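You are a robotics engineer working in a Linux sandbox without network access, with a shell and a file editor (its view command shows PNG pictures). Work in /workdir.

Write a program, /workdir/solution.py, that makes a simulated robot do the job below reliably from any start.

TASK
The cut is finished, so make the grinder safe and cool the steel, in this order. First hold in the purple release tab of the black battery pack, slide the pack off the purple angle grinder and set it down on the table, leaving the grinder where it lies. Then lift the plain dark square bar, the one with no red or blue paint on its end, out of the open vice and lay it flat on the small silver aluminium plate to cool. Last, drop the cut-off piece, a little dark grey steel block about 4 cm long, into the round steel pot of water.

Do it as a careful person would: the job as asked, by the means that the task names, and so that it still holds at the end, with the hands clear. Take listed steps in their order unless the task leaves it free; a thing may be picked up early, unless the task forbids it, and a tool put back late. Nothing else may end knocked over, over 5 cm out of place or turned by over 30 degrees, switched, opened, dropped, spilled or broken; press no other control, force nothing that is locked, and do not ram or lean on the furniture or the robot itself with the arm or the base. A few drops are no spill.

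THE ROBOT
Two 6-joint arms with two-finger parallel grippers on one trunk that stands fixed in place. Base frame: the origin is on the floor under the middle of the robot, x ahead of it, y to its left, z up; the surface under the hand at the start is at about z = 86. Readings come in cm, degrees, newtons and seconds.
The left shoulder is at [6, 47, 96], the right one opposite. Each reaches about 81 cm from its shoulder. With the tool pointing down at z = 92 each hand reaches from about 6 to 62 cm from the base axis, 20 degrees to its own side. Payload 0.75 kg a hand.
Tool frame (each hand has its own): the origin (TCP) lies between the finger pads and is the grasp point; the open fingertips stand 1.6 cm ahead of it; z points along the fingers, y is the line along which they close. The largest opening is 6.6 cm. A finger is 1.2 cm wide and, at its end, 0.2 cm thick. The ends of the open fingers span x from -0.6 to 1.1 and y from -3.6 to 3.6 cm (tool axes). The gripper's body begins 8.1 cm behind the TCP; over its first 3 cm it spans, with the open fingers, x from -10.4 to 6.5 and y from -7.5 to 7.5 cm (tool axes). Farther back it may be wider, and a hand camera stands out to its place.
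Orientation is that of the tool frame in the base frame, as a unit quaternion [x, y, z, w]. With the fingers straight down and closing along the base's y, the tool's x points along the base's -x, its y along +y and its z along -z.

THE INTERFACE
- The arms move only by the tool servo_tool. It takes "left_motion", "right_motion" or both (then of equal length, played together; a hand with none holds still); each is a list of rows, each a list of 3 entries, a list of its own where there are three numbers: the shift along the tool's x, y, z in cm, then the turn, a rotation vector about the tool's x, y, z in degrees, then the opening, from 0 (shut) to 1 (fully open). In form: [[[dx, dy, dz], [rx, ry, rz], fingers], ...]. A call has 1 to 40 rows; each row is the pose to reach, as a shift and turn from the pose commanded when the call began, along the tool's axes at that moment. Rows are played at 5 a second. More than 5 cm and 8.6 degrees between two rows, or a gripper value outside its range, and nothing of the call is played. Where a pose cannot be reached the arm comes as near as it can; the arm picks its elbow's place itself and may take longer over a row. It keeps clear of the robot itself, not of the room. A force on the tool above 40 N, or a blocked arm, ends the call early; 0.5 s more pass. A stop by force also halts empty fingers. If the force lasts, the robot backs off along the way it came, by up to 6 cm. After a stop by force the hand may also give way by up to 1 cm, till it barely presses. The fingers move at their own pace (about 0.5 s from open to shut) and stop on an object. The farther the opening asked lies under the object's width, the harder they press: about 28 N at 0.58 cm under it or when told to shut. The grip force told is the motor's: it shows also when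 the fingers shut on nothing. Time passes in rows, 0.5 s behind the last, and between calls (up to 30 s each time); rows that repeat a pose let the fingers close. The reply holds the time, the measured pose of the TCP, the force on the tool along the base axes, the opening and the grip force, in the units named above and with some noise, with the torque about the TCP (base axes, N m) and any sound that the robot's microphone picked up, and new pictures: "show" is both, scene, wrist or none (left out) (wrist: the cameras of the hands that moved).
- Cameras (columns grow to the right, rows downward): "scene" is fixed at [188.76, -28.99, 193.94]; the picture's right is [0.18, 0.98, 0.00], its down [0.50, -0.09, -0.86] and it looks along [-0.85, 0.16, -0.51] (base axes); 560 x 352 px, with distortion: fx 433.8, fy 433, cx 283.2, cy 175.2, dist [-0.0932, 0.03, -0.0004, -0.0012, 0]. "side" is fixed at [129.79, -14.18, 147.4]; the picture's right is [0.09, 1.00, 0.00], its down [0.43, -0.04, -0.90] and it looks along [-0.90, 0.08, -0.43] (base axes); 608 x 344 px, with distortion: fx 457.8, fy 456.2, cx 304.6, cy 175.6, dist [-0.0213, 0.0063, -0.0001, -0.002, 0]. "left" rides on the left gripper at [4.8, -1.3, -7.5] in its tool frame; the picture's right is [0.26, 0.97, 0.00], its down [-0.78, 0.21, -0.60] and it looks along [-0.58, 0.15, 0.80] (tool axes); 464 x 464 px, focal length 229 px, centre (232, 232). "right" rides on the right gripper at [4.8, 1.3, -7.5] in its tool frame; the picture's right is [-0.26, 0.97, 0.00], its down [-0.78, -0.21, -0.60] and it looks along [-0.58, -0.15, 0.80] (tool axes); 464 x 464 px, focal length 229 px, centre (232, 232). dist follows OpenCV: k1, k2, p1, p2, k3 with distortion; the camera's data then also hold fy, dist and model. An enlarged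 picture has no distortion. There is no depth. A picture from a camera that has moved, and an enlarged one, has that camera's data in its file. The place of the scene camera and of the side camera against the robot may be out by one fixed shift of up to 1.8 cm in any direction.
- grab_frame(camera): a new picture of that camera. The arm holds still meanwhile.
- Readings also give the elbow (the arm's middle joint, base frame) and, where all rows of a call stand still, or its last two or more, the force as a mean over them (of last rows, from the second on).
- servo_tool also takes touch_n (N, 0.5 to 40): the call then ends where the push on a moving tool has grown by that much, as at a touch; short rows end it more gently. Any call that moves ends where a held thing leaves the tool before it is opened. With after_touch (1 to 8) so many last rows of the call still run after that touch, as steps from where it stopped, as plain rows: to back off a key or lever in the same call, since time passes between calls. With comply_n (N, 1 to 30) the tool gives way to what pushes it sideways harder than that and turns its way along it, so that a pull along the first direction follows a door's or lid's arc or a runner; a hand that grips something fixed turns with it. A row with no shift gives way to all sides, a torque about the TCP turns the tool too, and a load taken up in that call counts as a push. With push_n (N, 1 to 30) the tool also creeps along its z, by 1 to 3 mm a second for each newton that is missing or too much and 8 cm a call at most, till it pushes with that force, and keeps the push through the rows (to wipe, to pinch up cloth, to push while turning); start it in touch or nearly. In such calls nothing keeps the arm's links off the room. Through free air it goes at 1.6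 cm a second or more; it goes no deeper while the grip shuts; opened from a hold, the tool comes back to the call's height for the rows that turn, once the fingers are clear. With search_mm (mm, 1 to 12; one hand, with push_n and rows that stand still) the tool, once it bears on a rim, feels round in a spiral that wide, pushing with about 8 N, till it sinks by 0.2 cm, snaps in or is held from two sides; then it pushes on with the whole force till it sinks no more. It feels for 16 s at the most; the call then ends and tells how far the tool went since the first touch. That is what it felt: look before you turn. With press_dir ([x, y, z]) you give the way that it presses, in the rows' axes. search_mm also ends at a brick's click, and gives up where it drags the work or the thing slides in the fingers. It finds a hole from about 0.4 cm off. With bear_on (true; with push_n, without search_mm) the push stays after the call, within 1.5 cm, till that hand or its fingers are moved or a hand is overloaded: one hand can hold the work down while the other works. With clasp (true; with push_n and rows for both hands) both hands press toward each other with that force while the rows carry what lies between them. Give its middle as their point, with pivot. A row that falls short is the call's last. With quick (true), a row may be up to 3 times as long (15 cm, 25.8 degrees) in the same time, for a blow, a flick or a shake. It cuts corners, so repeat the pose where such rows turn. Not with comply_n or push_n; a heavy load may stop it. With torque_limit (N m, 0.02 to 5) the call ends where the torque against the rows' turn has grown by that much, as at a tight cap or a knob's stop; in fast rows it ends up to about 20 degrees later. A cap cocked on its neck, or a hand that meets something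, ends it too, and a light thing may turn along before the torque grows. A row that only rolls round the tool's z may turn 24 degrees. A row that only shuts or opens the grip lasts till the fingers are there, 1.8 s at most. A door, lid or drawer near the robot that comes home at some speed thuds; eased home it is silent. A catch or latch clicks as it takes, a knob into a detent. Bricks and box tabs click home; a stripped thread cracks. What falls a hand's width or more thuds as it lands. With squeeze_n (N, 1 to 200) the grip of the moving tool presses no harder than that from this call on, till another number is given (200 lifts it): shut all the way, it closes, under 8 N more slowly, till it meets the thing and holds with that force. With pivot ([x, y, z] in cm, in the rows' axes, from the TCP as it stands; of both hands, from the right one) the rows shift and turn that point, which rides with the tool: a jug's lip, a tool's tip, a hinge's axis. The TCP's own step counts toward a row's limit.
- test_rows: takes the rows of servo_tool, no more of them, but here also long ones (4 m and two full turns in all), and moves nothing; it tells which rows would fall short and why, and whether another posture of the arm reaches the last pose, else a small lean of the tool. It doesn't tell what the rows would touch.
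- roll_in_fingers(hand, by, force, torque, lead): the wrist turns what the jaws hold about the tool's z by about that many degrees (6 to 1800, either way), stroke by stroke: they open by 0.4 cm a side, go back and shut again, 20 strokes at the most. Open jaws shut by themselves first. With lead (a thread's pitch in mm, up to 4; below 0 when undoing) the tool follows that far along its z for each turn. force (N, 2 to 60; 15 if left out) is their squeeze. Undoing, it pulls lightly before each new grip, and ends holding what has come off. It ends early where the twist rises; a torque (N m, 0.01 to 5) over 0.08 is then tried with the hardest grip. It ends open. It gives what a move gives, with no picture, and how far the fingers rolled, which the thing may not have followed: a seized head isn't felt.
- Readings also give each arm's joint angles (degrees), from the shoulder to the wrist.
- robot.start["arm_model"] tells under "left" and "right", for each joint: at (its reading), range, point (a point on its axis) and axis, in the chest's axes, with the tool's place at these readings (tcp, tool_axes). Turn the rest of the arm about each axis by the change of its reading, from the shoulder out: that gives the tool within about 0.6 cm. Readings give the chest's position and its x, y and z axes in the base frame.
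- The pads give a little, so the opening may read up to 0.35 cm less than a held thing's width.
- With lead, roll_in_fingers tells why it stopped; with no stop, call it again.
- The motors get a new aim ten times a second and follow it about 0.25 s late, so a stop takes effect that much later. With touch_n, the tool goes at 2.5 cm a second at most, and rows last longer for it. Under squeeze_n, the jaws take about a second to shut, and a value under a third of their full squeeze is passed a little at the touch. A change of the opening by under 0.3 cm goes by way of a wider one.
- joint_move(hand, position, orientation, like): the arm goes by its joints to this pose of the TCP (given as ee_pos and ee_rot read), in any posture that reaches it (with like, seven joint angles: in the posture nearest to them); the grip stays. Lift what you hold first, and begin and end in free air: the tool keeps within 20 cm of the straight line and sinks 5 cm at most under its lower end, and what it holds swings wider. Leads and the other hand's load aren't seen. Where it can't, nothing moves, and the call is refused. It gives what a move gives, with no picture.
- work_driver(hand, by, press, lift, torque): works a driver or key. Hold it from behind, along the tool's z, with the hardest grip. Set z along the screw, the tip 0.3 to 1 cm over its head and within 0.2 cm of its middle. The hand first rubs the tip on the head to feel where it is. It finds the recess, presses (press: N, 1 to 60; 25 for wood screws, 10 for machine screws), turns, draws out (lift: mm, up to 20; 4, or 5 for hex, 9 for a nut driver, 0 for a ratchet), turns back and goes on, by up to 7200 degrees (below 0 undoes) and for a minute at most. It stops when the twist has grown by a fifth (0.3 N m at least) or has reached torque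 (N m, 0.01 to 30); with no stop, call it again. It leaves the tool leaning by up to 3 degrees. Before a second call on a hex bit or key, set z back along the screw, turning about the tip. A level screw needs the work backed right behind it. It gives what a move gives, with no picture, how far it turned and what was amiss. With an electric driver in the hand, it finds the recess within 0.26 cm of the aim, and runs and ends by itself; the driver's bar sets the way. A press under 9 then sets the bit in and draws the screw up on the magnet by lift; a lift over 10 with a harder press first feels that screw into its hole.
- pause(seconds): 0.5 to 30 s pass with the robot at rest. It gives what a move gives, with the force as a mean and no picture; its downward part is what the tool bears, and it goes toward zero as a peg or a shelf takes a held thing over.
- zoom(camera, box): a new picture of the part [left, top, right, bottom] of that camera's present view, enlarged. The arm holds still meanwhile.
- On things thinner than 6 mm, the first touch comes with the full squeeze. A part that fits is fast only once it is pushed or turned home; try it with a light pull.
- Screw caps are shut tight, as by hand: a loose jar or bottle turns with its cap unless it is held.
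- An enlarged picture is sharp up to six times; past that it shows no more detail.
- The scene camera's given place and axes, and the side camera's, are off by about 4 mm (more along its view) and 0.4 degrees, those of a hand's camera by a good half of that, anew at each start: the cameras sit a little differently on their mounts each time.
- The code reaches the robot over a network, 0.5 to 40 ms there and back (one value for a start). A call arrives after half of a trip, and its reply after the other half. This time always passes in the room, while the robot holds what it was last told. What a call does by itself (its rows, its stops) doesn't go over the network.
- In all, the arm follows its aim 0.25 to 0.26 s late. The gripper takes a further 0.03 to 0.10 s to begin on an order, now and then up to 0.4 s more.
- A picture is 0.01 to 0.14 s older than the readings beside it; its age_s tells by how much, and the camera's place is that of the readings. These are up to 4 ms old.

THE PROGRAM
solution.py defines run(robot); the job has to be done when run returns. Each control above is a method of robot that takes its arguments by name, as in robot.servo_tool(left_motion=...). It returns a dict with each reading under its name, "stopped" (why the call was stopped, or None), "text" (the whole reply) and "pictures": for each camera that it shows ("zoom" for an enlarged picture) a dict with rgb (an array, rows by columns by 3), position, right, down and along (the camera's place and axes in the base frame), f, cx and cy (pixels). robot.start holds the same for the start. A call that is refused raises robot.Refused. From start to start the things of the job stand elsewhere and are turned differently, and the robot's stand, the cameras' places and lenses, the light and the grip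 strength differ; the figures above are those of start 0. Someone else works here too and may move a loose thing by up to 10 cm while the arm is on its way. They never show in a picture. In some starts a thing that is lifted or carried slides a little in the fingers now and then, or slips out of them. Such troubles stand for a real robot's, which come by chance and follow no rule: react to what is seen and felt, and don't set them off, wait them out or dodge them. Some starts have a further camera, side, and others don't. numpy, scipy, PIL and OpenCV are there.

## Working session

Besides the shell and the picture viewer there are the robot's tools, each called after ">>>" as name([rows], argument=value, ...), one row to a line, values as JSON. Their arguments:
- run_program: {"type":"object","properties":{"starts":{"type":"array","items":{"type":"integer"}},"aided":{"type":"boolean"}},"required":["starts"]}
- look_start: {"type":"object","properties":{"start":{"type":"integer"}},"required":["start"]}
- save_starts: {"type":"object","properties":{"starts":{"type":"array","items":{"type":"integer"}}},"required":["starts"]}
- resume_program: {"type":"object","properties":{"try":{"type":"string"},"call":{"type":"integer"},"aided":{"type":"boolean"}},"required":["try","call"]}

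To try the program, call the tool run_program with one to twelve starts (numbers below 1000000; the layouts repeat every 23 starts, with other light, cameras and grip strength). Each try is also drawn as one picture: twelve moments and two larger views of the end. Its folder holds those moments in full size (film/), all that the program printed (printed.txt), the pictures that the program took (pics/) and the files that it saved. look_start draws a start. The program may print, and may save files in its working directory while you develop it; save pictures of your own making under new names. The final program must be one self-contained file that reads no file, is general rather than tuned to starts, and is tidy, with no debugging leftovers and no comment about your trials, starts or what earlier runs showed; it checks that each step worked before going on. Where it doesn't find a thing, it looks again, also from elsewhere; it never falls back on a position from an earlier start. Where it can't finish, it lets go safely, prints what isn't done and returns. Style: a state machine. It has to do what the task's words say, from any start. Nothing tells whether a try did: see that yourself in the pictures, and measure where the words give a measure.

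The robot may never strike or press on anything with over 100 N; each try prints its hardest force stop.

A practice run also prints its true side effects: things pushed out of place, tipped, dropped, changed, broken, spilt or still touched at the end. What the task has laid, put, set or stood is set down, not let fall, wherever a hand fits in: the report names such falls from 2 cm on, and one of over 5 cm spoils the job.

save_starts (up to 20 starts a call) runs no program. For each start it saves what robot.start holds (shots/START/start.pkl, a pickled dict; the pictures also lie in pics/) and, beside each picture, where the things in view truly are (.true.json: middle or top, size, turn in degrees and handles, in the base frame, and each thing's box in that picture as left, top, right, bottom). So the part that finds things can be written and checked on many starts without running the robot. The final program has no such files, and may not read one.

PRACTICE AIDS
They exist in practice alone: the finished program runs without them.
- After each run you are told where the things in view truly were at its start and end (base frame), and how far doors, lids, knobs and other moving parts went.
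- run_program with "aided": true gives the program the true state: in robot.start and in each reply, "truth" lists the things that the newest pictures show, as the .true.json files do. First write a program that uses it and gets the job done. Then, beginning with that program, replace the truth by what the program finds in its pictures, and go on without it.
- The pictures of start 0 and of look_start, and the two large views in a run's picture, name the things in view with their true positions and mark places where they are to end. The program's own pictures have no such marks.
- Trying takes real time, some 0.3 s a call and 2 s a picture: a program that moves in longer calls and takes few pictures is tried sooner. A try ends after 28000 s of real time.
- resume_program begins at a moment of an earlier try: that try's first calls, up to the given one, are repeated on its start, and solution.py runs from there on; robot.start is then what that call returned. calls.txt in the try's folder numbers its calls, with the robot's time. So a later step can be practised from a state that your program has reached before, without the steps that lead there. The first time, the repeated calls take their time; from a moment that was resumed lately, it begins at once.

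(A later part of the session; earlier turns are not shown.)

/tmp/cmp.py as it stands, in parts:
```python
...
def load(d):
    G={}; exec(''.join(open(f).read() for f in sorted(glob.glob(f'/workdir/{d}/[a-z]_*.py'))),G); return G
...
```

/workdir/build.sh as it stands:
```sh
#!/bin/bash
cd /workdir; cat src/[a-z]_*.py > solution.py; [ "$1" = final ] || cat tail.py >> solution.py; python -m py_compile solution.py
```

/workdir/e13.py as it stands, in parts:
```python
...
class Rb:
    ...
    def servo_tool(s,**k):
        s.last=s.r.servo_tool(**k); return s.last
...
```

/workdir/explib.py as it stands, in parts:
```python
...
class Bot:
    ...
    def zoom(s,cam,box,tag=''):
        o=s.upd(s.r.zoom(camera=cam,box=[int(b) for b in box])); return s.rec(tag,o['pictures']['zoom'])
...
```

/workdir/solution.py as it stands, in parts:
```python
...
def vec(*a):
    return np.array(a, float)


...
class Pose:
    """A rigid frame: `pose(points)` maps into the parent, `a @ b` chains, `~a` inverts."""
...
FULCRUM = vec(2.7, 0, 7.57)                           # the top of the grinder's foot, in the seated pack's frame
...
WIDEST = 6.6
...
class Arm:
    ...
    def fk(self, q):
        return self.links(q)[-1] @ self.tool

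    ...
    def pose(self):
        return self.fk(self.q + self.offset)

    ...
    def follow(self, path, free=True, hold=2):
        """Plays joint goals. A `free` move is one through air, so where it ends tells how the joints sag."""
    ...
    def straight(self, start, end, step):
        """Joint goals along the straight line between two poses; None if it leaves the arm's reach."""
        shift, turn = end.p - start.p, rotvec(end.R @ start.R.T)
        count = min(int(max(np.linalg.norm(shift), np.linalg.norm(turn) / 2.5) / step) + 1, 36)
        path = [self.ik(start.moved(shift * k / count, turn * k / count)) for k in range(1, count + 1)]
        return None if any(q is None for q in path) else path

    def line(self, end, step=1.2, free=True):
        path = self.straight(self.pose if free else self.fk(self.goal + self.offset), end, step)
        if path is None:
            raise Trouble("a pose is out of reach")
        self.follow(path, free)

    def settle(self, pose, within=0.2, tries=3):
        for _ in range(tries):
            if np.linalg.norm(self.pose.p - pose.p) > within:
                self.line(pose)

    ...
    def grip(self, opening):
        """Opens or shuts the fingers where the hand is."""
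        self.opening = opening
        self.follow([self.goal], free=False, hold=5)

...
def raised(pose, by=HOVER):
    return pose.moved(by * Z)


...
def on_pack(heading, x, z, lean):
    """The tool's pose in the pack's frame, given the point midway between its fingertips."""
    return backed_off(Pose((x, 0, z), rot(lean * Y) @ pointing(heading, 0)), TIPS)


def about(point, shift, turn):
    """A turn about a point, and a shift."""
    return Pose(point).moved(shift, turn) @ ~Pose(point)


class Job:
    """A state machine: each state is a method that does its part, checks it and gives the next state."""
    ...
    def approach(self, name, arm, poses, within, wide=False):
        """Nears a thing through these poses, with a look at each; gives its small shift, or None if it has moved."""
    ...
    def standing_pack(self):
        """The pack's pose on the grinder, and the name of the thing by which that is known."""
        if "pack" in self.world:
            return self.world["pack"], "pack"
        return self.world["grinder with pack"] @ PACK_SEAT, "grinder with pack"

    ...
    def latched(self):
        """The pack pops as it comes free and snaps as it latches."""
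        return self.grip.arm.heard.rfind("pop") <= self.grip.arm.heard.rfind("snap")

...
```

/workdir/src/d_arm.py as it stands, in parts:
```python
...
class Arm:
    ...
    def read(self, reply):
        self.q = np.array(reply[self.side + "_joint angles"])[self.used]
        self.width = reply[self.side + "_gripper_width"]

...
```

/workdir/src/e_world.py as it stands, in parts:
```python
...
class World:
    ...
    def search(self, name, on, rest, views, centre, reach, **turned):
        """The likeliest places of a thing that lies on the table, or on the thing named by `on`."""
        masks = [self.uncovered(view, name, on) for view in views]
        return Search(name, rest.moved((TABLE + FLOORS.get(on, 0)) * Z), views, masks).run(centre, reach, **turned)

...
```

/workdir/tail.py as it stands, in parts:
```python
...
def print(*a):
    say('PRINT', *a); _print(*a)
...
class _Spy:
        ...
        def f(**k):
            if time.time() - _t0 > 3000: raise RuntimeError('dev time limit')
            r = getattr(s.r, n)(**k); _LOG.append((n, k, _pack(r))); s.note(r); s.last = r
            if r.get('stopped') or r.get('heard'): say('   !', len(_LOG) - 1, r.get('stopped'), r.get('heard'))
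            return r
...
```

```bash
cd /workdir && ls runs | head -24 | tr '\n' ' '; for d in $(grep -l "def state(robot,R,tag)" runs/*/solution.py); do echo "### $d"; grep -h "##" $(dirname $d)/printed.txt | cut -c1-230 | head -16; done
```

```text
003_start11 004_start0 005_start0 006_start2 007_start0 008_start0 009_start0 010_start20 011_start0 012_start20 013_start0 014_start0 015_start0 016_start0 017_start0 018_start1 018_start11 018_start12 018_start14 018_start21 018_start3 019_start1 020_start1 021_start1 ### runs/009_start0/solution.py
  ## shut tcp [ 38.11 -30.53  96.98] [-0.03 -0.18  0.08] F [2.1, 0.8, 6.2] [-0.19, 0.87, 0.07] pack [38.2, -30.5, 92.1] 0.0 0 gr [52.3, -34.7, 90.8] [86.0, 95.6] tab 13.7
  ## 0.3 tcp [ 37.92 -30.59  97.13] [-0.27  0.49  0.15] F [-3.3, -3.7, -22.2] [0.35, -0.09, 0.17] pack [38.0, -30.6, 92.3] 0.0 0 gr [52.1, -34.8, 90.9] [86.0, 95.8] tab 14.0
  ## 0.6 tcp [ 37.88 -30.43  97.54] [-0.23  0.62 -0.27] F [6.1, 1.9, -16.4] [-0.2, 1.24, -0.03] pack [37.9, -30.4, 92.7] 0.0 1 gr [52.0, -34.7, 91.1] [86.0, 96.2] tab 14.0
  ## 0.9 tcp [ 38.05 -30.41  97.96] [-0.09  0.36 -0.17] F [-2.0, 0.7, -25.5] [0.31, 0.58, -0.03] pack [38.0, -30.5, 93.0] 0.0 2 gr [52.1, -34.7, 91.2] [85.9, 96.5] tab 13.3
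  ## 1.2 tcp [ 38.13 -30.55  98.37] [ 0.05 -0.13  0.05] F [5.8, 0.2, -26.1] [0.09, 0.6, 0.07] pack [38.1, -30.5, 93.4] 0.0 3 gr [52.2, -34.7, 91.4] [85.9, 97.0] tab 11.8
  ## (0, 1, 0) tcp [ 38.13 -30.58  98.73] [0.18 0.27 0.18] F [-13.1, -6.4, -23.5] [0.08, 0.53, 0.08] pack [38.0, -30.6, 93.7] 0.0 3 gr [52.1, -34.8, 91.6] [85.9, 97.3] tab 11.5
  ## (0, 2, 0) tcp [ 38.31 -30.48  99.  ] [ 0.21  1.07 -0.1 ] F [-18.3, -9.2, -17.7] [0.0, -0.38, -0.08] pack [38.1, -30.4, 94.1] 0.0 4 gr [52.1, -34.7, 91.8] [85.9, 97.7] tab 11.8
  ## (0, 3, 0) tcp [ 38.27 -30.25  98.87] [ 0.56  3.02 -0.24] F [-22.0, -9.0, -14.1] [0.38, -0.66, -0.26] pack [38.1, -30.2, 93.8] -1.0 3 gr [52.1, -34.6, 91.6] [85.9, 97.4] tab 14.0
  ## (0, 4, 0) tcp [ 38.43 -30.27  98.88] [ 0.18  3.61 -0.1 ] F [-23.2, -7.8, -12.5] [0.34, -0.93, -0.27] pack [38.3, -30.3, 93.8] -1.0 3 gr [52.2, -34.6, 91.6] [85.9, 97.4] tab 14.0
  ## (0, 2, 0) tcp [ 38.55 -30.49  98.14] [0.  2.4 0.3] F [16.9, 9.2, -5.9] [-0.11, 0.23, -0.08] pack [38.5, -30.5, 93.1] 0.0 2 gr [52.6, -34.7, 91.3] [85.9, 96.6] tab 14.0
  ## (0, 0, 0) tcp [ 38.21 -30.69  97.64] [-0.31  0.81  0.53] F [25.2, 9.3, -11.8] [0.08, 1.15, 0.08] pack [38.3, -30.7, 92.5] 0.0 1 gr [52.4, -34.8, 91.0] [86.0, 96.0] tab 14.0
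  ## (0, -1, 0) tcp [ 37.83 -30.48  98.19] [-0.35 -0.8  -0.06] F [25.3, 10.7, -12.7] [-0.07, 1.3, 0.11] pack [37.9, -30.5, 93.0] 0.0 2 gr [51.9, -34.7, 91.2] [85.9, 96.5] tab 14.0
  ## (0, -2, 0) tcp [ 37.79 -30.41  98.36] [-0.31 -2.27 -0.27] F [22.1, 10.4, -12.4] [-0.23, 1.1, 0.05] pack [37.9, -30.4, 93.0] 0.0 2 gr [51.9, -34.7, 91.3] [85.9, 96.6] tab 14.0
  ## (0, -3, 0) tcp [ 37.75 -30.54  98.3 ] [-0.13 -3.2  -0.06] F [21.6, 9.8, -10.4] [-0.04, 1.17, -0.02] pack [37.8, -30.5, 92.9] 0.0 2 gr [51.9, -34.7, 91.2] [85.9, 96.5] tab 14.0
  ## (0, 0, 0) tcp [ 37.89 -30.58  99.14] [ 0.49 -1.6   0.13] F [-16.1, -8.4, -17.7] [0.07, -0.37, -0.07] pack [37.8, -30.5, 93.8] 0.0 3 gr [51.8, -34.7, 91.6] [85.9, 97.4] tab 14.0
  ## (2, 1, 0) tcp [ 38.01 -30.44  98.57] [ 2.23  0.92 -0.06] F [-19.8, -6.4, -15.1] [0.08, -0.66, -0.13] pack [38.0, -30.4, 93.0] 0.0 2 gr [52.0, -34.6, 91.2] [85.9, 96.5] tab 14.0
### runs/011_start0/solution.py
  ## shut tcp [ 38.08 -30.44  97.03] [ 0.05 -0.13  0.15] F [7.4, 0.5, 9.6] pack [38.2, -30.5, 92.1] 0.0 0 gr [52.3, -34.7, 90.8] [86.0, 95.6] tab 13.9
  ## 2 tcp [ 37.75 -30.64  97.71] [-0.95  1.6   0.28] F [-13.3, -9.0, -19.8] pack [37.8, -30.7, 92.8] 0.0 1 gr [51.9, -34.9, 91.1] [86.0, 96.3] tab 14.0
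  ## down tcp [ 38.01 -30.28  97.5 ] [ 0.16  0.71 -0.58] F [14.2, 8.1, -8.3] pack [38.1, -30.3, 92.5] -1.0 1 gr [52.1, -34.7, 91.0] [85.9, 96.1] tab 14.0
  ## 3 tcp [ 38.09 -30.49  99.19] [-0.51  1.82 -0.53] F [4.6, 3.2, -28.0] pack [37.9, -30.6, 94.2] 0.0 4 gr [51.9, -34.8, 91.8] [85.9, 97.8] tab 12.6
  ## down tcp [ 38.15 -30.19  98.48] [ 0.57 -1.1  -0.55] F [15.9, 10.3, -7.5] pack [38.1, -30.3, 93.3] -1.0 2 gr [52.1, -34.7, 91.4] [85.9, 96.9] tab 14.0
  ## 5 tcp [ 38.01 -30.48 104.24] [ 1.4  -3.15 -0.14] F [2.3, 1.8, -7.5] pack [37.5, -30.5, 92.1] 0.0 0 gr [51.5, -34.8, 90.8] [86.0, 95.6] tab -0.0
  ## down tcp [ 38.01 -30.52 104.31] [ 1.36 -3.29 -0.13] F [4.9, 1.7, 2.7] pack [37.5, -30.5, 92.1] 0.0 0 gr [51.5, -34.8, 90.8] [86.0, 95.6] tab -0.0
### runs/012_start20/solution.py
  ## shut tcp [ 38.3  -15.56  97.07] [ -0.67  -0.12 179.82] F [3.1, 1.6, 2.8] pack [38.2, -15.6, 92.1] 0.0 0 gr [52.3, -19.7, 90.8] [86.0, 95.6] tab 14.0
  ## held tcp [ 38.3  -15.56  97.07] [ -0.67  -0.12 179.82] F [3.1, 1.6, 2.8] pack [38.2, -15.6, 92.1] 0.0 0 gr [52.3, -19.8, 90.8] [86.0, 95.6] tab 14.0
  ## 0.5 tcp [ 38.29 -15.84  97.07] [ -0.1    0.65 179.74] F [-3.4, -9.3, -22.0] pack [38.2, -15.9, 92.2] 1.0 0 gr [52.3, -19.9, 90.8] [86.0, 95.6] tab 14.0
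  ## 1 tcp [ 37.86 -15.83  97.46] [  1.44   1.76 179.09] F [-1.7, -6.2, -15.8] pack [37.7, -15.9, 92.6] 0.0 1 gr [52.3, -20.0, 90.8] [86.0, 95.6] tab 14.0
  ## 1.5 tcp [ 37.59 -15.    98.45] [  -1.31    0.34 -179.12] F [2.4, 0.8, -13.7] pack [37.4, -14.9, 93.5] 2.0 1 gr [52.3, -20.0, 90.8] [86.0, 95.6] tab 14.0
  ## 2 tcp [ 37.81 -15.15  99.1 ] [  -0.32    0.67 -179.47] F [1.2, 2.5, -14.7] pack [37.7, -15.1, 94.2] 2.0 1 gr [52.3, -20.0, 90.8] [86.0, 95.6] tab 14.0
  ## 2.5 tcp [ 37.79 -15.33  99.59] [  -0.66    0.12 -179.66] F [-3.7, 0.8, -17.2] pack [37.7, -15.3, 94.7] 1.0 1 gr [52.3, -20.0, 90.8] [86.0, 95.6] tab 14.0
  ## 3 tcp [ 37.79 -15.43 100.09] [  -0.66   -0.32 -179.63] F [-4.1, 0.4, -16.6] pack [37.7, -15.4, 95.2] 1.0 1 gr [52.3, -20.0, 90.8] [86.0, 95.6] tab 14.0
  ## 4 tcp [ 37.83 -15.55 100.95] [  -0.78   -0.65 -179.72] F [-6.3, -0.7, -18.8] pack [37.7, -15.5, 96.0] 1.0 1 gr [52.3, -20.0, 90.8] [86.0, 95.6] tab 14.0
  ## 5 tcp [ 37.82 -15.56 102.05] [  -0.67   -0.54 -179.72] F [-8.6, -2.2, -18.9] pack [37.7, -15.5, 97.2] 1.0 1 gr [52.3, -20.0, 90.8] [86.0, 95.6] tab 14.0
  ## 6 tcp [ 37.81 -15.57 103.12] [  -0.55   -0.43 -179.92] F [-7.9, 0.8, -16.0] pack [37.7, -15.6, 98.2] 1.0 0 gr [52.3, -20.0, 90.8] [86.0, 95.6] tab 14.0
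  ## 7 tcp [ 38.26 -15.77 104.22] [ -0.34  -0.   179.38] F [-12.1, -6.9, -13.8] pack [38.2, -15.8, 99.3] 0.0 0 gr [52.3, -20.0, 90.8] [86.0, 95.6] tab 14.0
  ## 8 tcp [ 38.43 -15.86 105.37] [ -1.11  -0.11 179.14] F [-14.6, -15.2, -18.3] pack [38.4, -15.9, 100.4] 0.0 1 gr [52.3, -20.0, 90.8] [86.0, 95.6] tab 14.0
  ## 9 tcp [ 38.25 -15.6  106.62] [ -1.44  -0.44 179.52] F [-15.8, -17.9, -17.7] pack [38.2, -15.6, 101.8] 0.0 1 gr [52.3, -20.0, 90.8] [86.0, 95.6] tab 14.0
  ## 10 tcp [ 38.16 -15.44 107.45] [   0.91    0.99 -179.8 ] F [-15.6, -17.2, -16.7] pack [38.1, -15.5, 102.5] 1.0 1 gr [52.3, -20.0, 90.8] [86.0, 95.6] tab 14.0
### runs/013_start0/solution.py
  ## at tcp [ 38.76 -30.44  98.04] [1.1  9.81 0.33] F [0.1, -1.2, 3.7] pack [38.3, -30.5, 92.1] 0.0 0 gr [52.4, -34.7, 90.8] [86.0, 95.6] tab -0.0
  ## pressed tcp [ 38.74 -30.38  98.1 ] [1.44 8.98 0.39] F [-1.1, 0.1, 1.9] pack [38.3, -30.5, 92.1] 0.0 0 gr [52.4, -34.7, 90.8] [86.0, 95.6] tab -0.0
  ## shut tcp [ 38.57 -30.41  98.22] [1.68 9.19 0.16] F [-0.6, -0.7, 3.1] pack [38.3, -30.5, 92.1] 0.0 0 gr [52.5, -34.7, 90.8] [86.0, 95.6] tab 0.1
  ## 3 tcp [ 38.69 -30.35  98.09] [ 1.48 12.74  0.18] F [-21.4, -8.3, 14.3] pack [38.4, -30.5, 92.1] 0.0 0 gr [52.5, -34.7, 90.8] [86.0, 95.6] tab -0.0
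  ## 6 tcp [ 38.75 -30.34  97.92] [ 1.16 15.59  0.25] F [-0.4, -0.4, 1.1] pack [38.4, -30.5, 92.1] 0.0 0 gr [52.5, -34.7, 90.8] [86.0, 95.6] tab -0.0
  ## 9 tcp [ 38.88 -30.37  97.85] [ 1.16 18.95  0.08] F [-17.7, -6.8, 10.0] pack [38.4, -30.5, 92.1] 0.0 0 gr [52.5, -34.7, 90.8] [86.0, 95.6] tab -0.0
  ## 12 tcp [ 38.96 -30.3   97.54] [ 0.96 22.97  0.27] F [-20.3, -8.5, 21.8] pack [38.4, -30.5, 92.1] 0.0 0 gr [52.5, -34.7, 90.8] [86.0, 95.6] tab -0.0
  ## 1 tcp [ 38.65 -30.33  98.04] [ 0.65 11.81  0.08] F [11.3, 3.3, 29.1] pack [38.4, -30.5, 92.1] 0.0 0 gr [52.5, -34.7, 90.8] [86.0, 95.6] tab 2.4
  ## 2 tcp [ 38.63 -30.32  98.03] [ 0.13 11.61  0.15] F [-2.4, -0.7, 5.0] pack [38.4, -30.5, 92.1] 0.0 0 gr [52.5, -34.7, 90.8] [86.0, 95.6] tab 2.4
  ## 3 tcp [ 38.3  -30.7   98.21] [-1.3  13.48  0.64] F [-14.2, -6.8, -18.2] pack [38.0, -31.0, 92.2] 1.0 0 gr [52.2, -35.0, 90.8] [86.0, 95.7] tab -0.0
### runs/014_start0/solution.py
  ## at tcp [ 38.12 -30.45  97.29] [-0.03 -0.18  0.18] F [2.0, 2.8, 7.0] pack [38.3, -30.5, 92.1] 0.0 0 gr [52.4, -34.7, 90.8] [86.0, 95.6] tab -0.0
  ## lean tcp [ 38.46 -30.58  96.79] [ 0.06 11.56  0.07] F [-16.3, -5.0, 2.3] pack [38.3, -30.5, 92.1] 0.0 0 gr [52.4, -34.7, 90.8] [86.0, 95.6] tab 0.4
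  ## pressed tcp [ 38.56 -30.57  96.78] [ 0.32 11.23 -0.07] F [2.9, 0.5, 28.6] pack [38.3, -30.5, 92.1] 0.0 0 gr [52.4, -34.7, 90.8] [86.0, 95.6] tab 1.1
  ## shut tcp [ 38.49 -30.46  96.69] [ 0.36 11.05 -0.09] F [0.3, 0.2, 2.2] pack [38.4, -30.5, 92.1] 0.0 0 gr [52.5, -34.7, 90.8] [86.0, 95.6] tab 14.0
  ## 3 tcp [ 38.62 -30.5   96.82] [ 0.45 14.37  0.1 ] F [-16.5, -4.6, -4.0] pack [38.3, -30.5, 92.3] 0.0 3 gr [52.5, -34.7, 90.8] [86.0, 95.6] tab 14.0
  ## 1 tcp [ 38.59 -30.52  97.09] [-0.41 12.66  0.08] F [19.2, 6.9, -3.8] pack [38.4, -30.6, 92.5] 0.0 1 gr [52.5, -34.7, 90.8] [86.0, 95.6] tab 14.0
  ## 2 tcp [ 38.39 -30.57  98.5 ] [-0.1  12.16 -0.17] F [-0.4, -0.2, -16.0] pack [38.2, -30.5, 94.0] 0.0 1 gr [52.5, -34.7, 90.8] [86.0, 95.6] tab 14.0
  ## 3 tcp [ 38.44 -30.55  99.53] [-0.12 12.17 -0.31] F [0.1, -0.7, -16.3] pack [38.2, -30.5, 95.0] 0.0 1 gr [52.5, -34.7, 90.8] [86.0, 95.6] tab 14.0
### runs/015_start0/solution.py
```

```bash
cd /workdir && python - <<'E'
import glob,re,pickle
for d in sorted(glob.glob('runs/0[34][0-9]_start*/out.txt')):
    if d[5:8]<'033': continue
    L=open(d).read().split('\n')
    for i,l in enumerate(L):
        if l.startswith('== free_pack'):
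            pre=[x for x in L[max(0,i-4):i] if 'line' in x]
            if not pre: continue
            e=re.search(r'err \[([^\]]*)\] \[([^\]]*)\].* w (\S+)',pre[-1])
            o=[]
            for x in L[i+1:i+16]:
                if x.startswith('=='): break
                m=re.search(r'err \[([^\]]*)\].* w (\S+)',x)
                if m: o.append(m.group(2))
                elif 'pop' in x: o.append('POP')
            call=int(l.split()[3])
            try: g=pickle.load(open(d.replace('out.txt','log.pkl'),'rb'))[call][2]['right_grip_force']
            except Exception: g=None
            if g is None or g<25 or 'POP' not in o[:4]: print(d.split('/')[1],g,'err',' '.join(e.group(1).split()),'| rot',' '.join(e.group(2).split()),'| w0',e.group(3),' '.join(o))
E
```

```text
035_start13 21.9 err 0.11 -0.13 0.75 | rot 0.25 -0.66 -0.65 | w0 6.48 5.48 5.58 POP 5.55
035_start15 31.0 err 0.1 -0.08 0.65 | rot 0.51 -0.99 -0.13 | w0 6.54 5.47 5.52 5.63 5.72 5.75 5.44 5.54 5.65 5.75 5.78
035_start17 24.5 err 0.04 0.13 0.65 | rot 0.21 -0.87 -0. | w0 6.47 5.48 5.56 POP 5.56
035_start6 21.3 err 0.11 0.03 0.86 | rot 0.59 -1.3 -0.14 | w0 6.49 5.48 5.59 POP 5.58
035_start8 24.6 err 0.06 -0.01 0.66 | rot 0.46 -0.98 -0.42 | w0 6.53 5.49 5.55 POP 5.59
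035_start9 24.6 err -0.08 0.07 0.52 | rot 0.52 -0.55 -0.42 | w0 6.56 5.48 5.61 POP 5.61
038_start12 24.8 err 0.05 0.12 0.43 | rot 0.44 -0.48 -0.17 | w0 6.59 5.49 5.58 POP 5.54
038_start16 25.0 err 0.13 0.2 0.58 | rot 0.24 -0.62 -0.18 | w0 6.52 5.49 5.58 5.63 5.72 5.76 5.45 5.54 5.65 5.77 5.78
038_start2 20.9 err 0.05 0.12 0.46 | rot 0.12 -0.46 -0.08 | w0 6.55 5.51 5.60 POP 5.61
038_start2 21.1 err 0.06 -0.04 0.48 | rot 0.19 -0.58 -0.28 | w0 6.45 5.51 5.57 POP 5.60
039_start2 21.2 err 0.08 0.02 0.47 | rot 0.26 -0.57 -0.2 | w0 6.54 5.50 5.61 POP 5.60
039_start2 20.7 err -0.03 -0.04 0.5 | rot -0.09 -0.42 -0.03 | w0 6.44 5.53 5.58 POP 5.56
039_start2 20.8 err 0.11 0.03 -0.03 | rot 0.31 -0.13 -0.19 | w0 6.58 
039_start26 24.1 err -0. 0.08 0.7 | rot 0.23 -0.77 -0.32 | w0 6.48 5.48 5.56 POP 5.57
040_start0 28.1 err 0.04 0.01 -0.11 | rot 0.19 -0.15 -0.23 | w0 6.59 
040_start2 20.7 err 0.03 0.12 0.42 | rot 0.08 -0.5 -0.17 | w0 6.53 5.51 5.57 5.71 5.77 5.80 5.51 5.60 5.72 5.78 5.80
040_start2 20.7 err 0.04 0.06 0.43 | rot 0.46 -0.45 -0.33 | w0 6.51 5.49 5.58 POP 5.56
041_start100 21.4 err 0.11 0.08 0.06 | rot 0.17 -0.52 0.08 | w0 6.59 5.48 5.59 POP 5.58
041_start108 23.8 err -0.12 -0.05 0.2 | rot -0.32 -0.12 -0.25 | w0 6.51 5.51 5.60 POP 5.60
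042_start115 24.0 err -0.03 0.11 0.58 | rot 0.4 -0.72 -0.11 | w0 6.49 5.49 5.57 POP 5.57
042_start116 22.3 err 0.07 0.01 0.45 | rot 0.24 -0.68 -0.01 | w0 6.50 5.49 5.56 POP 5.54
048_start220 20.5 err -0.2 0.08 0.8 | rot 0.45 -0.64 -0.05 | w0 6.44 5.49 5.57 5.65 5.75 5.80 5.49 5.59 5.68 5.74 5.77
048_start220 21.2 err 0.11 -0.04 0.78 | rot 0.42 -1.08 0.13 | w0 6.50 5.50 5.57 5.66 5.74 5.81 5.47 5.59 5.69 5.76 5.78
048_start220 21.4 err -0.01 0.08 0.74 | rot 0.52 -0.82 -0.48 | w0 6.51 5.50 5.58 5.63 5.73 5.80 5.48 5.59 5.69 5.78 5.80
048_start220 20.9 err -0.02 0.06 0.65 | rot 0.51 -0.87 -0.09 | w0 6.55 5.47 5.55 5.71 5.75 5.80 5.45 5.55 5.73 5.77 5.83
048_start220 21.1 err 0.13 0.01 0.64 | rot 0.26 -0.77 -0.36 | w0 6.52 5.50 5.59 5.70 5.79 5.80 5.44 5.56 5.70 5.76 5.79
048_start220 21.1 err 0.14 0.11 0.59 | rot 0.62 -1. 0.12 | w0 6.57 5.48 5.60 5.70 5.77 5.79 5.44 5.52 5.66 5.77 5.81
048_start220 20.8 err 0.02 0.04 0.54 | rot 0.21 -0.5 0.01 | w0 6.54 5.54 5.60 5.74 5.77 5.80 5.44 5.58 5.68 5.78 5.81
048_start220 21.3 err 0.03 0.04 0.5 | rot 0.12 -0.68 0.05 | w0 6.58 5.51 5.60 5.71 5.76 5.78 5.45 5.54 5.66 5.79 5.81
```

```bash
cd /workdir && cat > e15.py <<'E'
np.set_printoptions(precision=2,suppress=True,linewidth=200)
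_f=open('out.txt','w')
def say(*a): _f.write(' '.join(map(str,a))+'\n'); _f.flush()
def zat(robot,cam,point,half,pic):
    x,y,d=np.array([pic['right'],pic['down'],pic['along']])@(point-np.array(pic['position']))
    c=pic['f']*vec(x,y)/d+(pic['cx'],pic['cy']); r=half*pic['f']/d
    return robot.zoom(camera=cam,box=[int(v) for v in (c[0]-r,c[1]-r*.63,c[0]+r,c[1]+r*.63)])
def run(robot):
    for k,rows in enumerate([None]+ROWS):
        if rows: r=robot.servo_tool(**rows); say('move',r['right_ee_pos'],r['right_gripper_width'],r.get('heard'))
        o=robot.grab_frame(camera='right'); T={t['name']:t for t in o['truth']}
        cv2.imwrite(f'w{k}.png',o['pictures']['right']['rgb'][...,::-1])
        for cam in CAMS:
            z=zat(robot,cam,vec(38.3,-20.5,96),12,CAMS[cam]); T.update({t['name']:t for t in z['truth']})
            cv2.imwrite(f'{cam}{k}.png',z['pictures']['zoom']['rgb'][...,::-1])
        say(k,{n:(T[n]['centre'],T[n].get('tilt'),T[n].get('yaw'),T[n].get('now')) for n in T if 'batt' in n or n=='angle grinder'})
E
cat > mk15.py <<'E'
import pickle,sys,glob,numpy as np
run,call,n=sys.argv[1],int(sys.argv[2]),int(sys.argv[3])
L=pickle.load(open(f'runs/{run}/log.pkl','rb'))
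src=''.join(open(f).read() for f in sorted(glob.glob('src/[a-z]_*.py')))
cams={c:{k:np.array(p[k]).tolist() for k in ('right','down','along','position','f','cx','cy')} for c,p in L[0][2]['pictures'].items() if c in('scene','side')}
open('solution.py','w').write(src+f'\nROWS={[L[i][1] for i in range(call+1,call+1+n)]}\nCAMS={cams}\n'+open('e15.py').read())
E
python mk15.py 048_start220 26 5 && python -m py_compile solution.py
```

```text
(no output)
```

>>> resume_program(try="048_start220", call=26, aided=true)

```text
start 220: the program ran to its end; ended at 72 s after 23 calls; force stops 0; side effects: angle grinder is still touched; battery a is still touched; battery a release is still touched; picture: runs/049_start220/film.png
truly, at the start (base frame, cm): angle grinder middle [52.4, -24.7, 90.8], turned 0.0 degrees; square steel bar middle [47.6, 2.5, 95.1], turned 90.0 degrees; aluminium coupon middle [58.5, 34.2, 86.2], turned 68.0 degrees; steel sample middle [36.0, 9.5, 86.6], turned 161.0 degrees; quench pot middle [33.0, 0.0, 92.5], turned 90.0 degrees; battery release tab middle [35.5, -20.5, 96.2], turned to -0.0 degrees (shut 0.0, open 14.0); battery pack middle [38.3, -20.5, 92.1], turned 0.0 degrees; vice jaw middle [54.0, 0.0, 92.5], slid to 3.0 (shut 0.0, open 3.2)
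truly, at the end (base frame, cm): angle grinder middle [52.6, -24.6, 90.8], turned 0.0 degrees; square steel bar middle [47.6, 2.5, 95.1], turned 90.0 degrees; aluminium coupon middle [58.5, 34.2, 86.2], turned 68.0 degrees; steel sample middle [36.0, 9.5, 86.6], turned 161.0 degrees; quench pot middle [33.0, 0.0, 92.5], turned 90.0 degrees; battery release tab middle [36.0, -20.3, 96.1], turned to 14.0 degrees (shut 0.0, open 14.0); battery pack middle [38.5, -20.3, 92.1], turned 0.0 degrees; vice jaw middle [54.0, 0.0, 92.5], slid to 3.0 (shut 0.0, open 3.2); cut-off disc middle [65.7, -20.5, 94.3], turned to -0.0 degrees (shut 0.0, open 360.0); vice screw handle middle [65.0, 0.0, 91.6], turned to 2700.0 degrees (shut 0.0, open 2880.0); ear defenders middle [40.0, 70.0, 90.1], turned 90.0 degrees
truly, parts that move: battery release tab turns from 0 (shut) to 14 (open) degrees: -0 at the start, -0 to 14 on the way, 14 at the end; vice jaw slides from 0 (shut) to 32 (open) mm: 30 at the start, 30 to 30 on the way, 30 at the end; cut-off disc turns from 0 (shut) to 360 (open) degrees: 0 at the start, 0 to 0 on the way, -0 at the end; vice screw handle turns from 0 (shut) to 2880 (open) degrees: 2700 at the start, 2700 to 2700 on the way, 2700 at the end
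```

```bash
cd /workdir && cat runs/049_start220/out.txt; python mk15.py 048_start221 22 3 && python -m py_compile solution.py
```

```text
0 {'angle grinder': ([52.4, -24.7, 90.8], 0, 0.0, None), 'battery release tab': ([35.8, -20.5, 96.1], None, None, 14.0), 'battery pack': ([38.3, -20.5, 92.1], 0, 0.0, None)}
move [38.98, -20.57, 96.33] 5.48 None
1 {'angle grinder': ([52.5, -24.7, 90.8], 0, 0.0, None), 'battery release tab': ([35.9, -20.4, 96.1], None, None, 14.0), 'battery pack': ([38.4, -20.4, 92.1], 0, 0.0, None)}
move [39.09, -20.5, 96.43] 5.55 None
2 {'angle grinder': ([52.6, -24.6, 90.8], 0, 0.0, None), 'battery release tab': ([36.0, -20.3, 96.1], None, None, 14.0), 'battery pack': ([38.5, -20.3, 92.1], 0, 0.0, None)}
move [39.14, -20.52, 96.51] 5.66 None
3 {'angle grinder': ([52.6, -24.6, 90.8], 0, 0.0, None), 'battery release tab': ([36.0, -20.3, 96.2], None, None, 14.0), 'battery pack': ([38.5, -20.3, 92.1], 0, 0.0, None)}
move [39.21, -20.52, 96.67] 5.76 None
4 {'angle grinder': ([52.6, -24.6, 90.8], 0, 0.0, None), 'battery release tab': ([36.0, -20.3, 96.1], None, None, 14.0), 'battery pack': ([38.5, -20.3, 92.1], 0, 0.0, None)}
move [39.28, -20.53, 96.76] 5.78 None
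5 {'angle grinder': ([52.6, -24.6, 90.8], 0, 0.0, None), 'battery release tab': ([36.0, -20.3, 96.1], None, None, 14.0), 'battery pack': ([38.5, -20.3, 92.1], 0, 0.0, None)}
```

>>> resume_program(try="048_start221", call=22, aided=true)

```text
start 221: the program ran to its end; ended at 65 s after 15 calls; force stops 0; side effects: angle grinder is still touched; battery a is still touched; battery a release is still touched; picture: runs/050_start221/film.png
truly, at the start (base frame, cm): angle grinder middle [52.4, -24.7, 90.8], turned 0.0 degrees; square steel bar middle [47.6, 2.5, 95.1], turned 90.0 degrees; aluminium coupon middle [49.0, 19.1, 86.2], turned -37.0 degrees; steel sample middle [30.0, 9.9, 86.6], turned -120.0 degrees; quench pot middle [33.0, 0.0, 92.5], turned 90.0 degrees; battery release tab middle [35.5, -20.5, 96.2], turned to -0.0 degrees (shut 0.0, open 14.0); battery pack middle [38.3, -20.5, 92.1], turned 0.0 degrees; grinder switch middle [54.6, -23.9, 89.6], slid to 0.0 (shut 0.0, open 1.2); ear defenders middle [40.0, 70.0, 90.1], turned 90.0 degrees; vice jaw middle [54.0, 0.0, 92.5], slid to 3.0 (shut 0.0, open 3.2); cut-off disc middle [65.4, -20.5, 94.3], turned to 0.0 degrees (shut 0.0, open 360.0)
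truly, at the end (base frame, cm): angle grinder middle [52.8, -24.6, 90.8], turned -1.0 degrees; square steel bar middle [47.6, 2.5, 95.1], turned 90.0 degrees; aluminium coupon middle [49.0, 19.1, 86.2], turned -37.0 degrees; steel sample middle [30.0, 9.9, 86.6], turned -120.0 degrees; quench pot middle [33.0, 0.0, 92.5], turned 90.0 degrees; battery release tab middle [36.3, -20.2, 96.4], turned to 14.0 degrees (shut 0.0, open 14.0); battery pack middle [38.6, -20.2, 92.2], turned 0.0 degrees; vice jaw middle [54.0, 0.0, 92.5], slid to 3.0 (shut 0.0, open 3.2); cut-off disc middle [65.8, -20.5, 94.3], turned to -0.0 degrees (shut 0.0, open 360.0); vice screw handle middle [65.0, 0.0, 91.6], turned to 2700.0 degrees (shut 0.0, open 2880.0); ear defenders middle [40.0, 70.0, 90.1], turned 90.0 degrees
truly, parts that move: battery release tab turns from 0 (shut) to 14 (open) degrees: -0 at the start, -0 to 14 on the way, 14 at the end; grinder switch slides from 0 (shut) to 12 (open) mm: 0 at the start, 0 to 0 on the way, 0 at the end; vice jaw slides from 0 (shut) to 32 (open) mm: 30 at the start, 30 to 30 on the way, 30 at the end; cut-off disc turns from 0 (shut) to 360 (open) degrees: 0 at the start, 0 to 0 on the way, -0 at the end; vice screw handle turns from 0 (shut) to 2880 (open) degrees: 2700 at the start, 2700 to 2700 on the way, 2700 at the end
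```

```bash
cd /workdir && cp final_043.py solution.py; cat runs/050_start221/out.txt; ls runs/050_start221 | tr '\n' ' '; python - <<'E'
import cv2,numpy as np,os
rows=[]
for d in ('049_start220','050_start221'):
    r=[]
    for n in ('w0','w2','side2','scene2'):
        p=f'runs/{d}/{n}.png'
        im=cv2.imread(p) if os.path.exists(p) else np.zeros((400,400,3),'u1')
        im=(255*(im/255.)**.55).astype('u1')
        if n[0]!='w': h,w=im.shape[:2]; im=im[:,(w-h)//2:(w+h)//2]
        r.append(cv2.resize(im,(450,450)))
    rows.append(np.hstack(r))
cv2.imwrite('v/cmp.png',np.vstack(rows))
E
```

```text
0 {'angle grinder': ([52.4, -24.7, 90.8], 0, 0.0, None), 'battery release tab': ([35.8, -20.5, 96.1], None, None, 14.0), 'battery pack': ([38.3, -20.5, 92.1], 0, 0.0, None)}
move [38.51, -19.98, 96.71] 5.51 None
1 {'angle grinder': ([52.6, -24.6, 90.8], 0, 0.0, None), 'battery release tab': ([36.0, -20.4, 96.1], None, None, 14.0), 'battery pack': ([38.5, -20.4, 92.1], 0, 0.0, None)}
move [38.79, -19.82, 96.81] 5.56 None
2 {'angle grinder': ([52.8, -24.6, 90.8], 0, -1.0, None), 'battery release tab': ([36.2, -20.2, 96.2], None, None, 14.0), 'battery pack': ([38.7, -20.2, 92.2], 0, -1.0, None)}
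move [38.93, -19.88, 96.99] 5.53 pop
3 {'angle grinder': ([52.8, -24.6, 90.8], 0, -1.0, None), 'battery release tab': ([36.3, -20.2, 96.4], None, None, 14.0), 'battery pack': ([38.6, -20.2, 92.2], 4, 0.0, None)}
calls.txt film film.png out.txt pics printed.txt scene0.png scene1.png scene2.png scene3.png side0.png side1.png side2.png side3.png solution.py w0.png w1.png w2.png w3.png 
```

View /workdir/v/cmp.png

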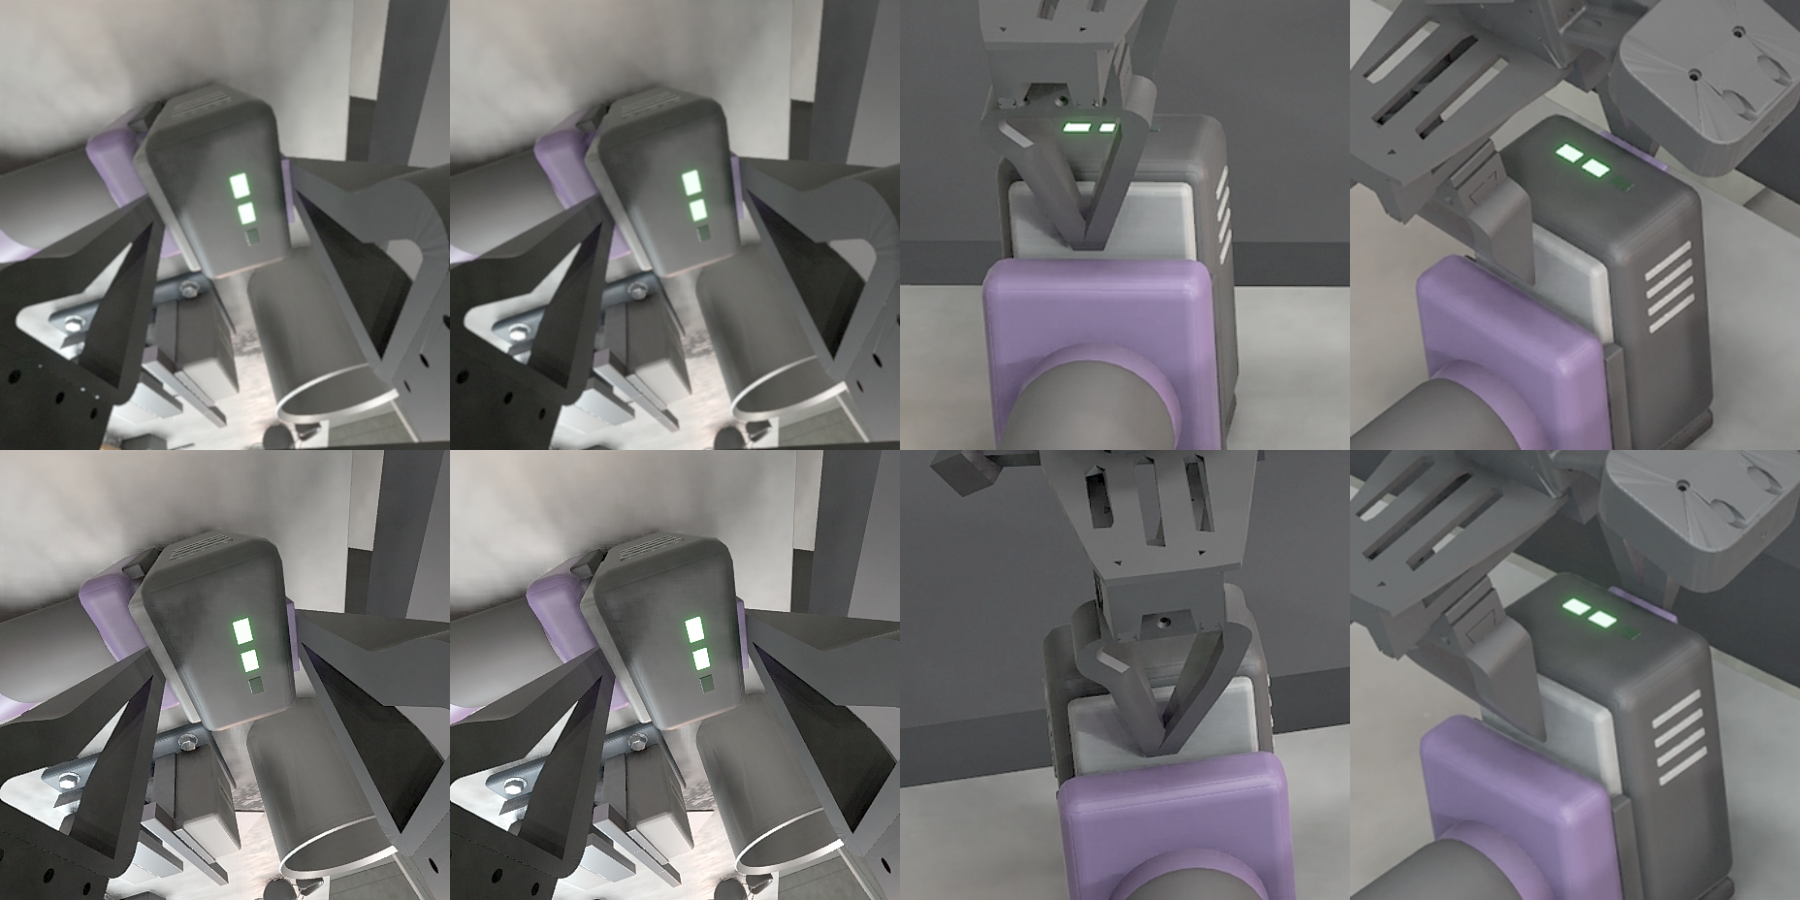

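```bash
cd /workdir && python - <<'E'
import cv2,numpy as np,os
rows=[]
for d,ks in (('049_start220',(0,1,2,3,5)),('050_start221',(0,1,2,3,3))):
  for cam in ('side','scene'):
    r=[]
    for k in ks:
        im=cv2.imread(f'runs/{d}/{cam}{k}.png'); im=(255*(im/255.)**.55).astype('u1'); h,w=im.shape[:2]
        s=int(h*.27); cx,cy=(int(w*.46),int(h*.5))
        r.append(cv2.resize(im[cy-s:cy+s,cx-s:cx+s],(330,330),interpolation=cv2.INTER_CUBIC))
    rows.append(np.hstack(r))
cv2.imwrite('v/cmp.png',np.vstack(rows)); print(h,w)
E
```

```text
350 560
```

View /workdir/v/cmp.png

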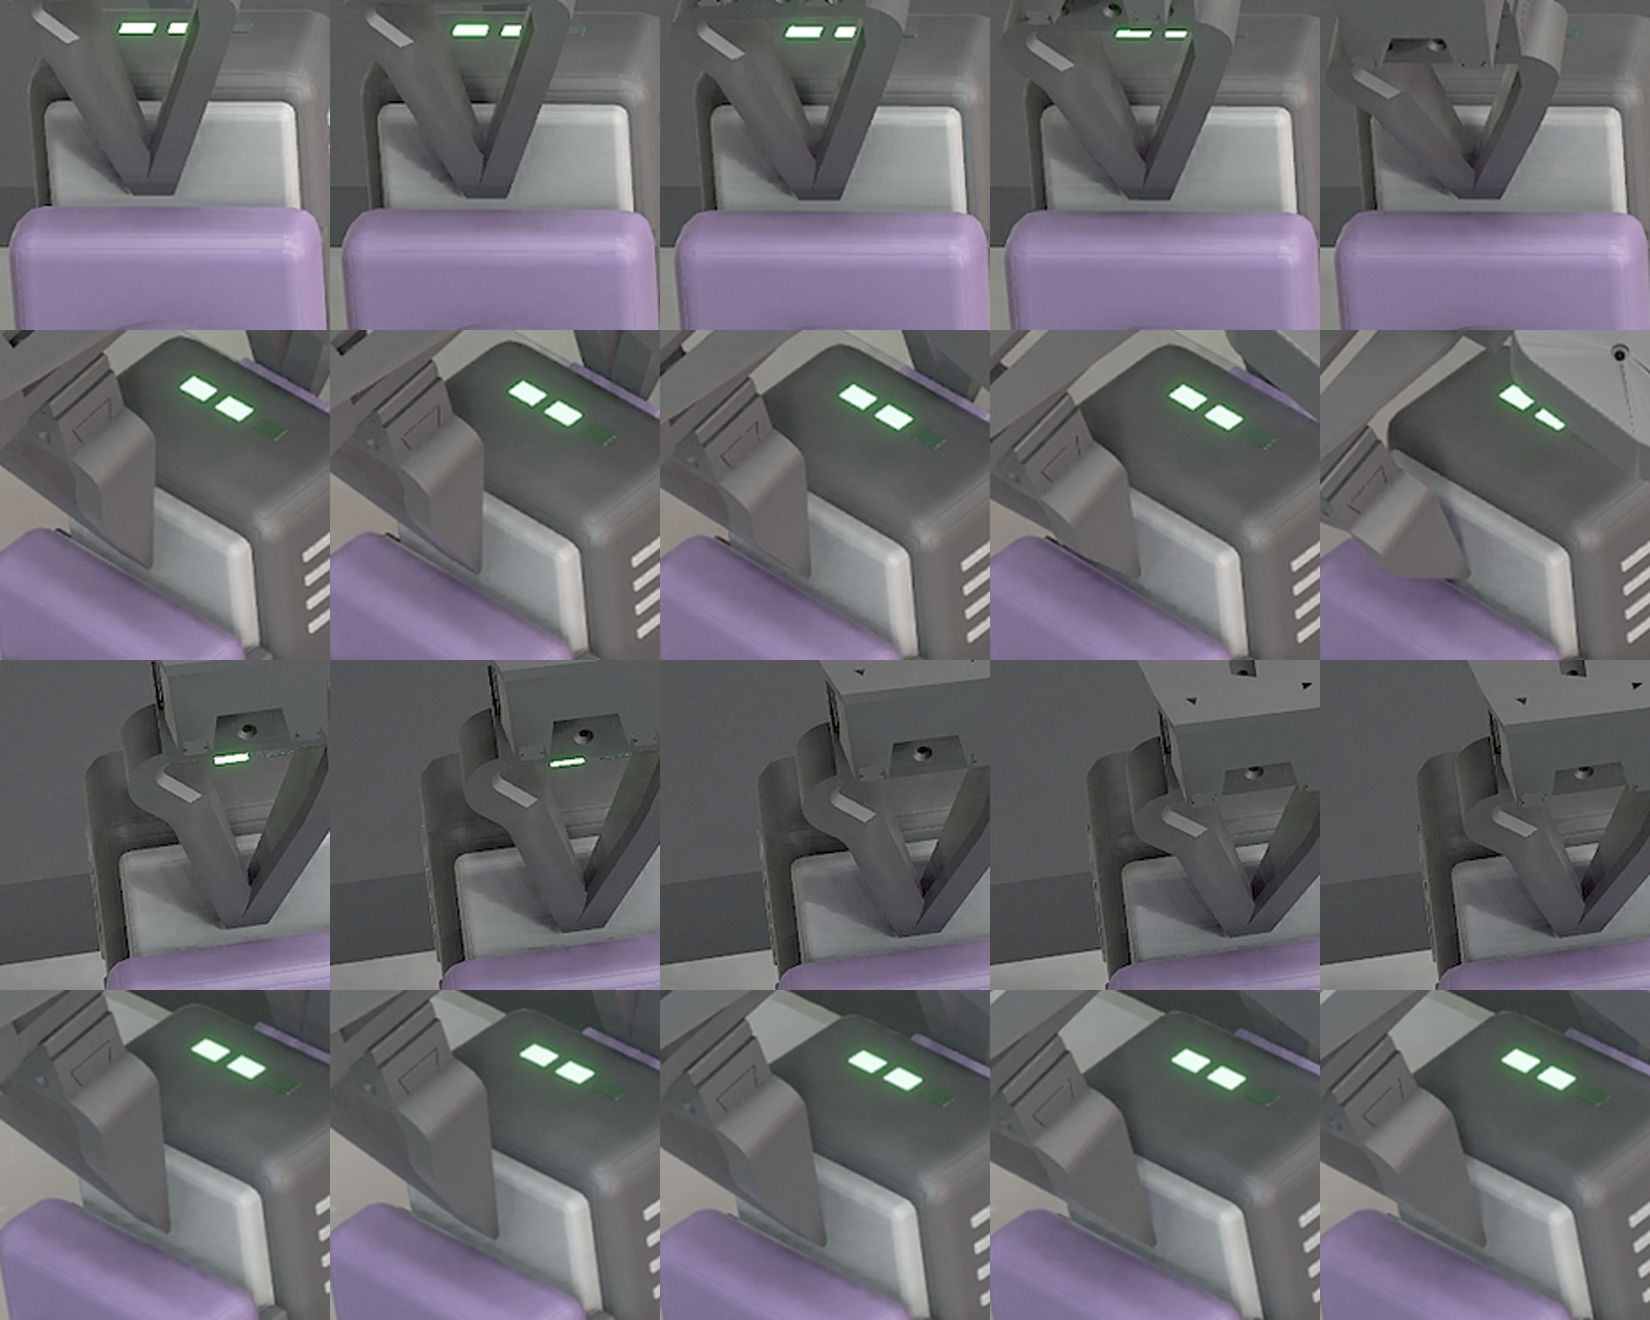

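```bash
cd /workdir && cat > hook5.py <<'E'
# dev: lowest squeeze at which each way of levering frees the pack
class Done(BaseException): pass
class _Rb:
    def __init__(s, r): s.r = r; s.S = 200
    def servo_tool(s, **k): s.last = s.r.servo_tool(squeeze_n=s.S, **k); return s.last
def _grip(s):
    arm, (seat, name) = s.grip.arm, s.standing_pack(); arm.opening = WIDEST; hd = s.heading
    shift = s.approach(name, arm, [seat @ on_pack(hd, -0.28, height, 0) for height in (17, 12)], 1.5)
    if not shift: return s.find_pack
    seat0 = shift @ seat; spy = arm.robot; rb = arm.robot = _Rb(spy); res = open('res.txt', 'w')
    def truth():
        s.robot.grab_frame(camera=arm.side); return _T['battery pack']
    t0 = truth(); seat = seat0
    def trial(lean, press, moves, step=0.5, hold=2):
        arm.opening = WIDEST; arm.settle(seat @ on_pack(hd, -0.28, 9, 0), 0.12, 3)
        H = on_pack(hd, -0.2, 7.48 + 3.3 * np.sin(np.radians(lean)), lean)
        arm.line(raised(seat @ H, -0.35), 0.3, free=False)
        err = arm.pose.p[2] - (seat @ H).p[2]; base = raised(seat, err); log.append(f'e{err:.2f}')
        if press is not None: arm.line(raised(base @ H, -press), 0.3, free=False)
        arm.heard = ''; arm.grip(0); arm.grip(0); log.append(f'g{rb.last["right_grip_force"]} w{arm.width}')
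        for push, dz, more in moves:
            end = (seat if press is None else base) @ about(FULCRUM, (push, 0, -dz), more * Y) @ H
            arm.follow(arm.straight(arm.fk(arm.goal + arm.offset), end, step), False, hold)
            log.append(f'{arm.width}/{rb.last["right_wrist_torque"][1]:.1f}')
            if 'pop' in arm.heard: break
        popped = 'pop' in arm.heard
        arm.line(raised(base @ H, -0.5), 0.4, free=False)
        for dz in (0.9, 1.3, 1.8):
            if not s.latched(): arm.line(raised(base @ H, -dz), 0.4, free=False)
        if not s.latched(): log.append('UNLATCHED')
        arm.line(raised(Pose(seat0.p + err * Z - 0.2 * X, seat0.R) @ H, -0.2), 0.4, free=False)
        arm.grip(WIDEST); arm.line(raised(arm.pose, 0.8), 0.5)
        return popped
    for name, args in METHODS.items():
        for S in SQUEEZES:
            rb.S = S; log = []
            try: p = trial(*args)
            except Trouble as t: p = False; log.append(str(t)[:60]); arm.grip(WIDEST); arm.line(raised(arm.pose, 0.8), 0.5)
            t = truth(); seat = about(seat0.p, (np.array(t['centre']) - t0['centre']) * (1, 1, 0), (t['yaw'] - t0['yaw']) * Z) @ seat0
            res.write(' '.join(map(str, (name, S, 'POP' if p else '-', *log, t['centre'], t['tilt']))) + '\n'); res.flush()
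            if t['tilt'] > 1 or abs(t['centre'][2] - 92.15) > 0.2 or 'UNLATCHED' in log: raise Done
            if p: break
    raise Done
_grip.__name__ = 'grip_pack'; Job.grip_pack = _grip
def run(robot, f=run):
    try: f(robot)
    except Done: pass
def seq(push, dz, leans=(0, 3, 6, 9, 12)): return [(push, dz, k) for k in leans]
E
cat > res.py <<'E'
import glob,sys
tab={}
for d in sorted(glob.glob(f'/workdir/runs/{sys.argv[1]}*/res.txt')):
    r={}; g=0
    for l in open(d):
        w=l.split(); gs=[float(x[1:]) for x in w if x[0]=='g']; g=max([g]+gs)
        r[w[0]]=f"{gs[0]:.0f}@{sum('/' in x for x in w)}" if w[2]=='POP' else f'>{gs[0]:.0f}' if gs else '?'
    tab[d.split('/')[-2][9:]]=r
names=list(dict.fromkeys(n for r in tab.values() for n in r))
print(' '*12+''.join(f'{k:>7}' for k in tab))
for n in names: print(f'{n:12}'+''.join(f'{r.get(n,""):>7}' for r in tab.values()))
E
./build.sh && cat hook5.py >> solution.py && cat >> solution.py <<'E'
SQUEEZES = (11, 14, 17, 200)
METHODS = {'base': (10, None, seq(0.7, 0.55)), 'light': (10, 0.2, seq(0.7, 0.25)), 'l-5': (-5, 0.3, seq(0.7, 0.4)),
           'l2': (2, 0.3, seq(0.7, 0.4)), 'l16': (16, 0.3, seq(0.7, 0.4)), 'fast': (10, 0.3, seq(0.7, 0.4, (0, 12)), 2.5)}
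E
python -m py_compile solution.py
```

```text
(no output)
```

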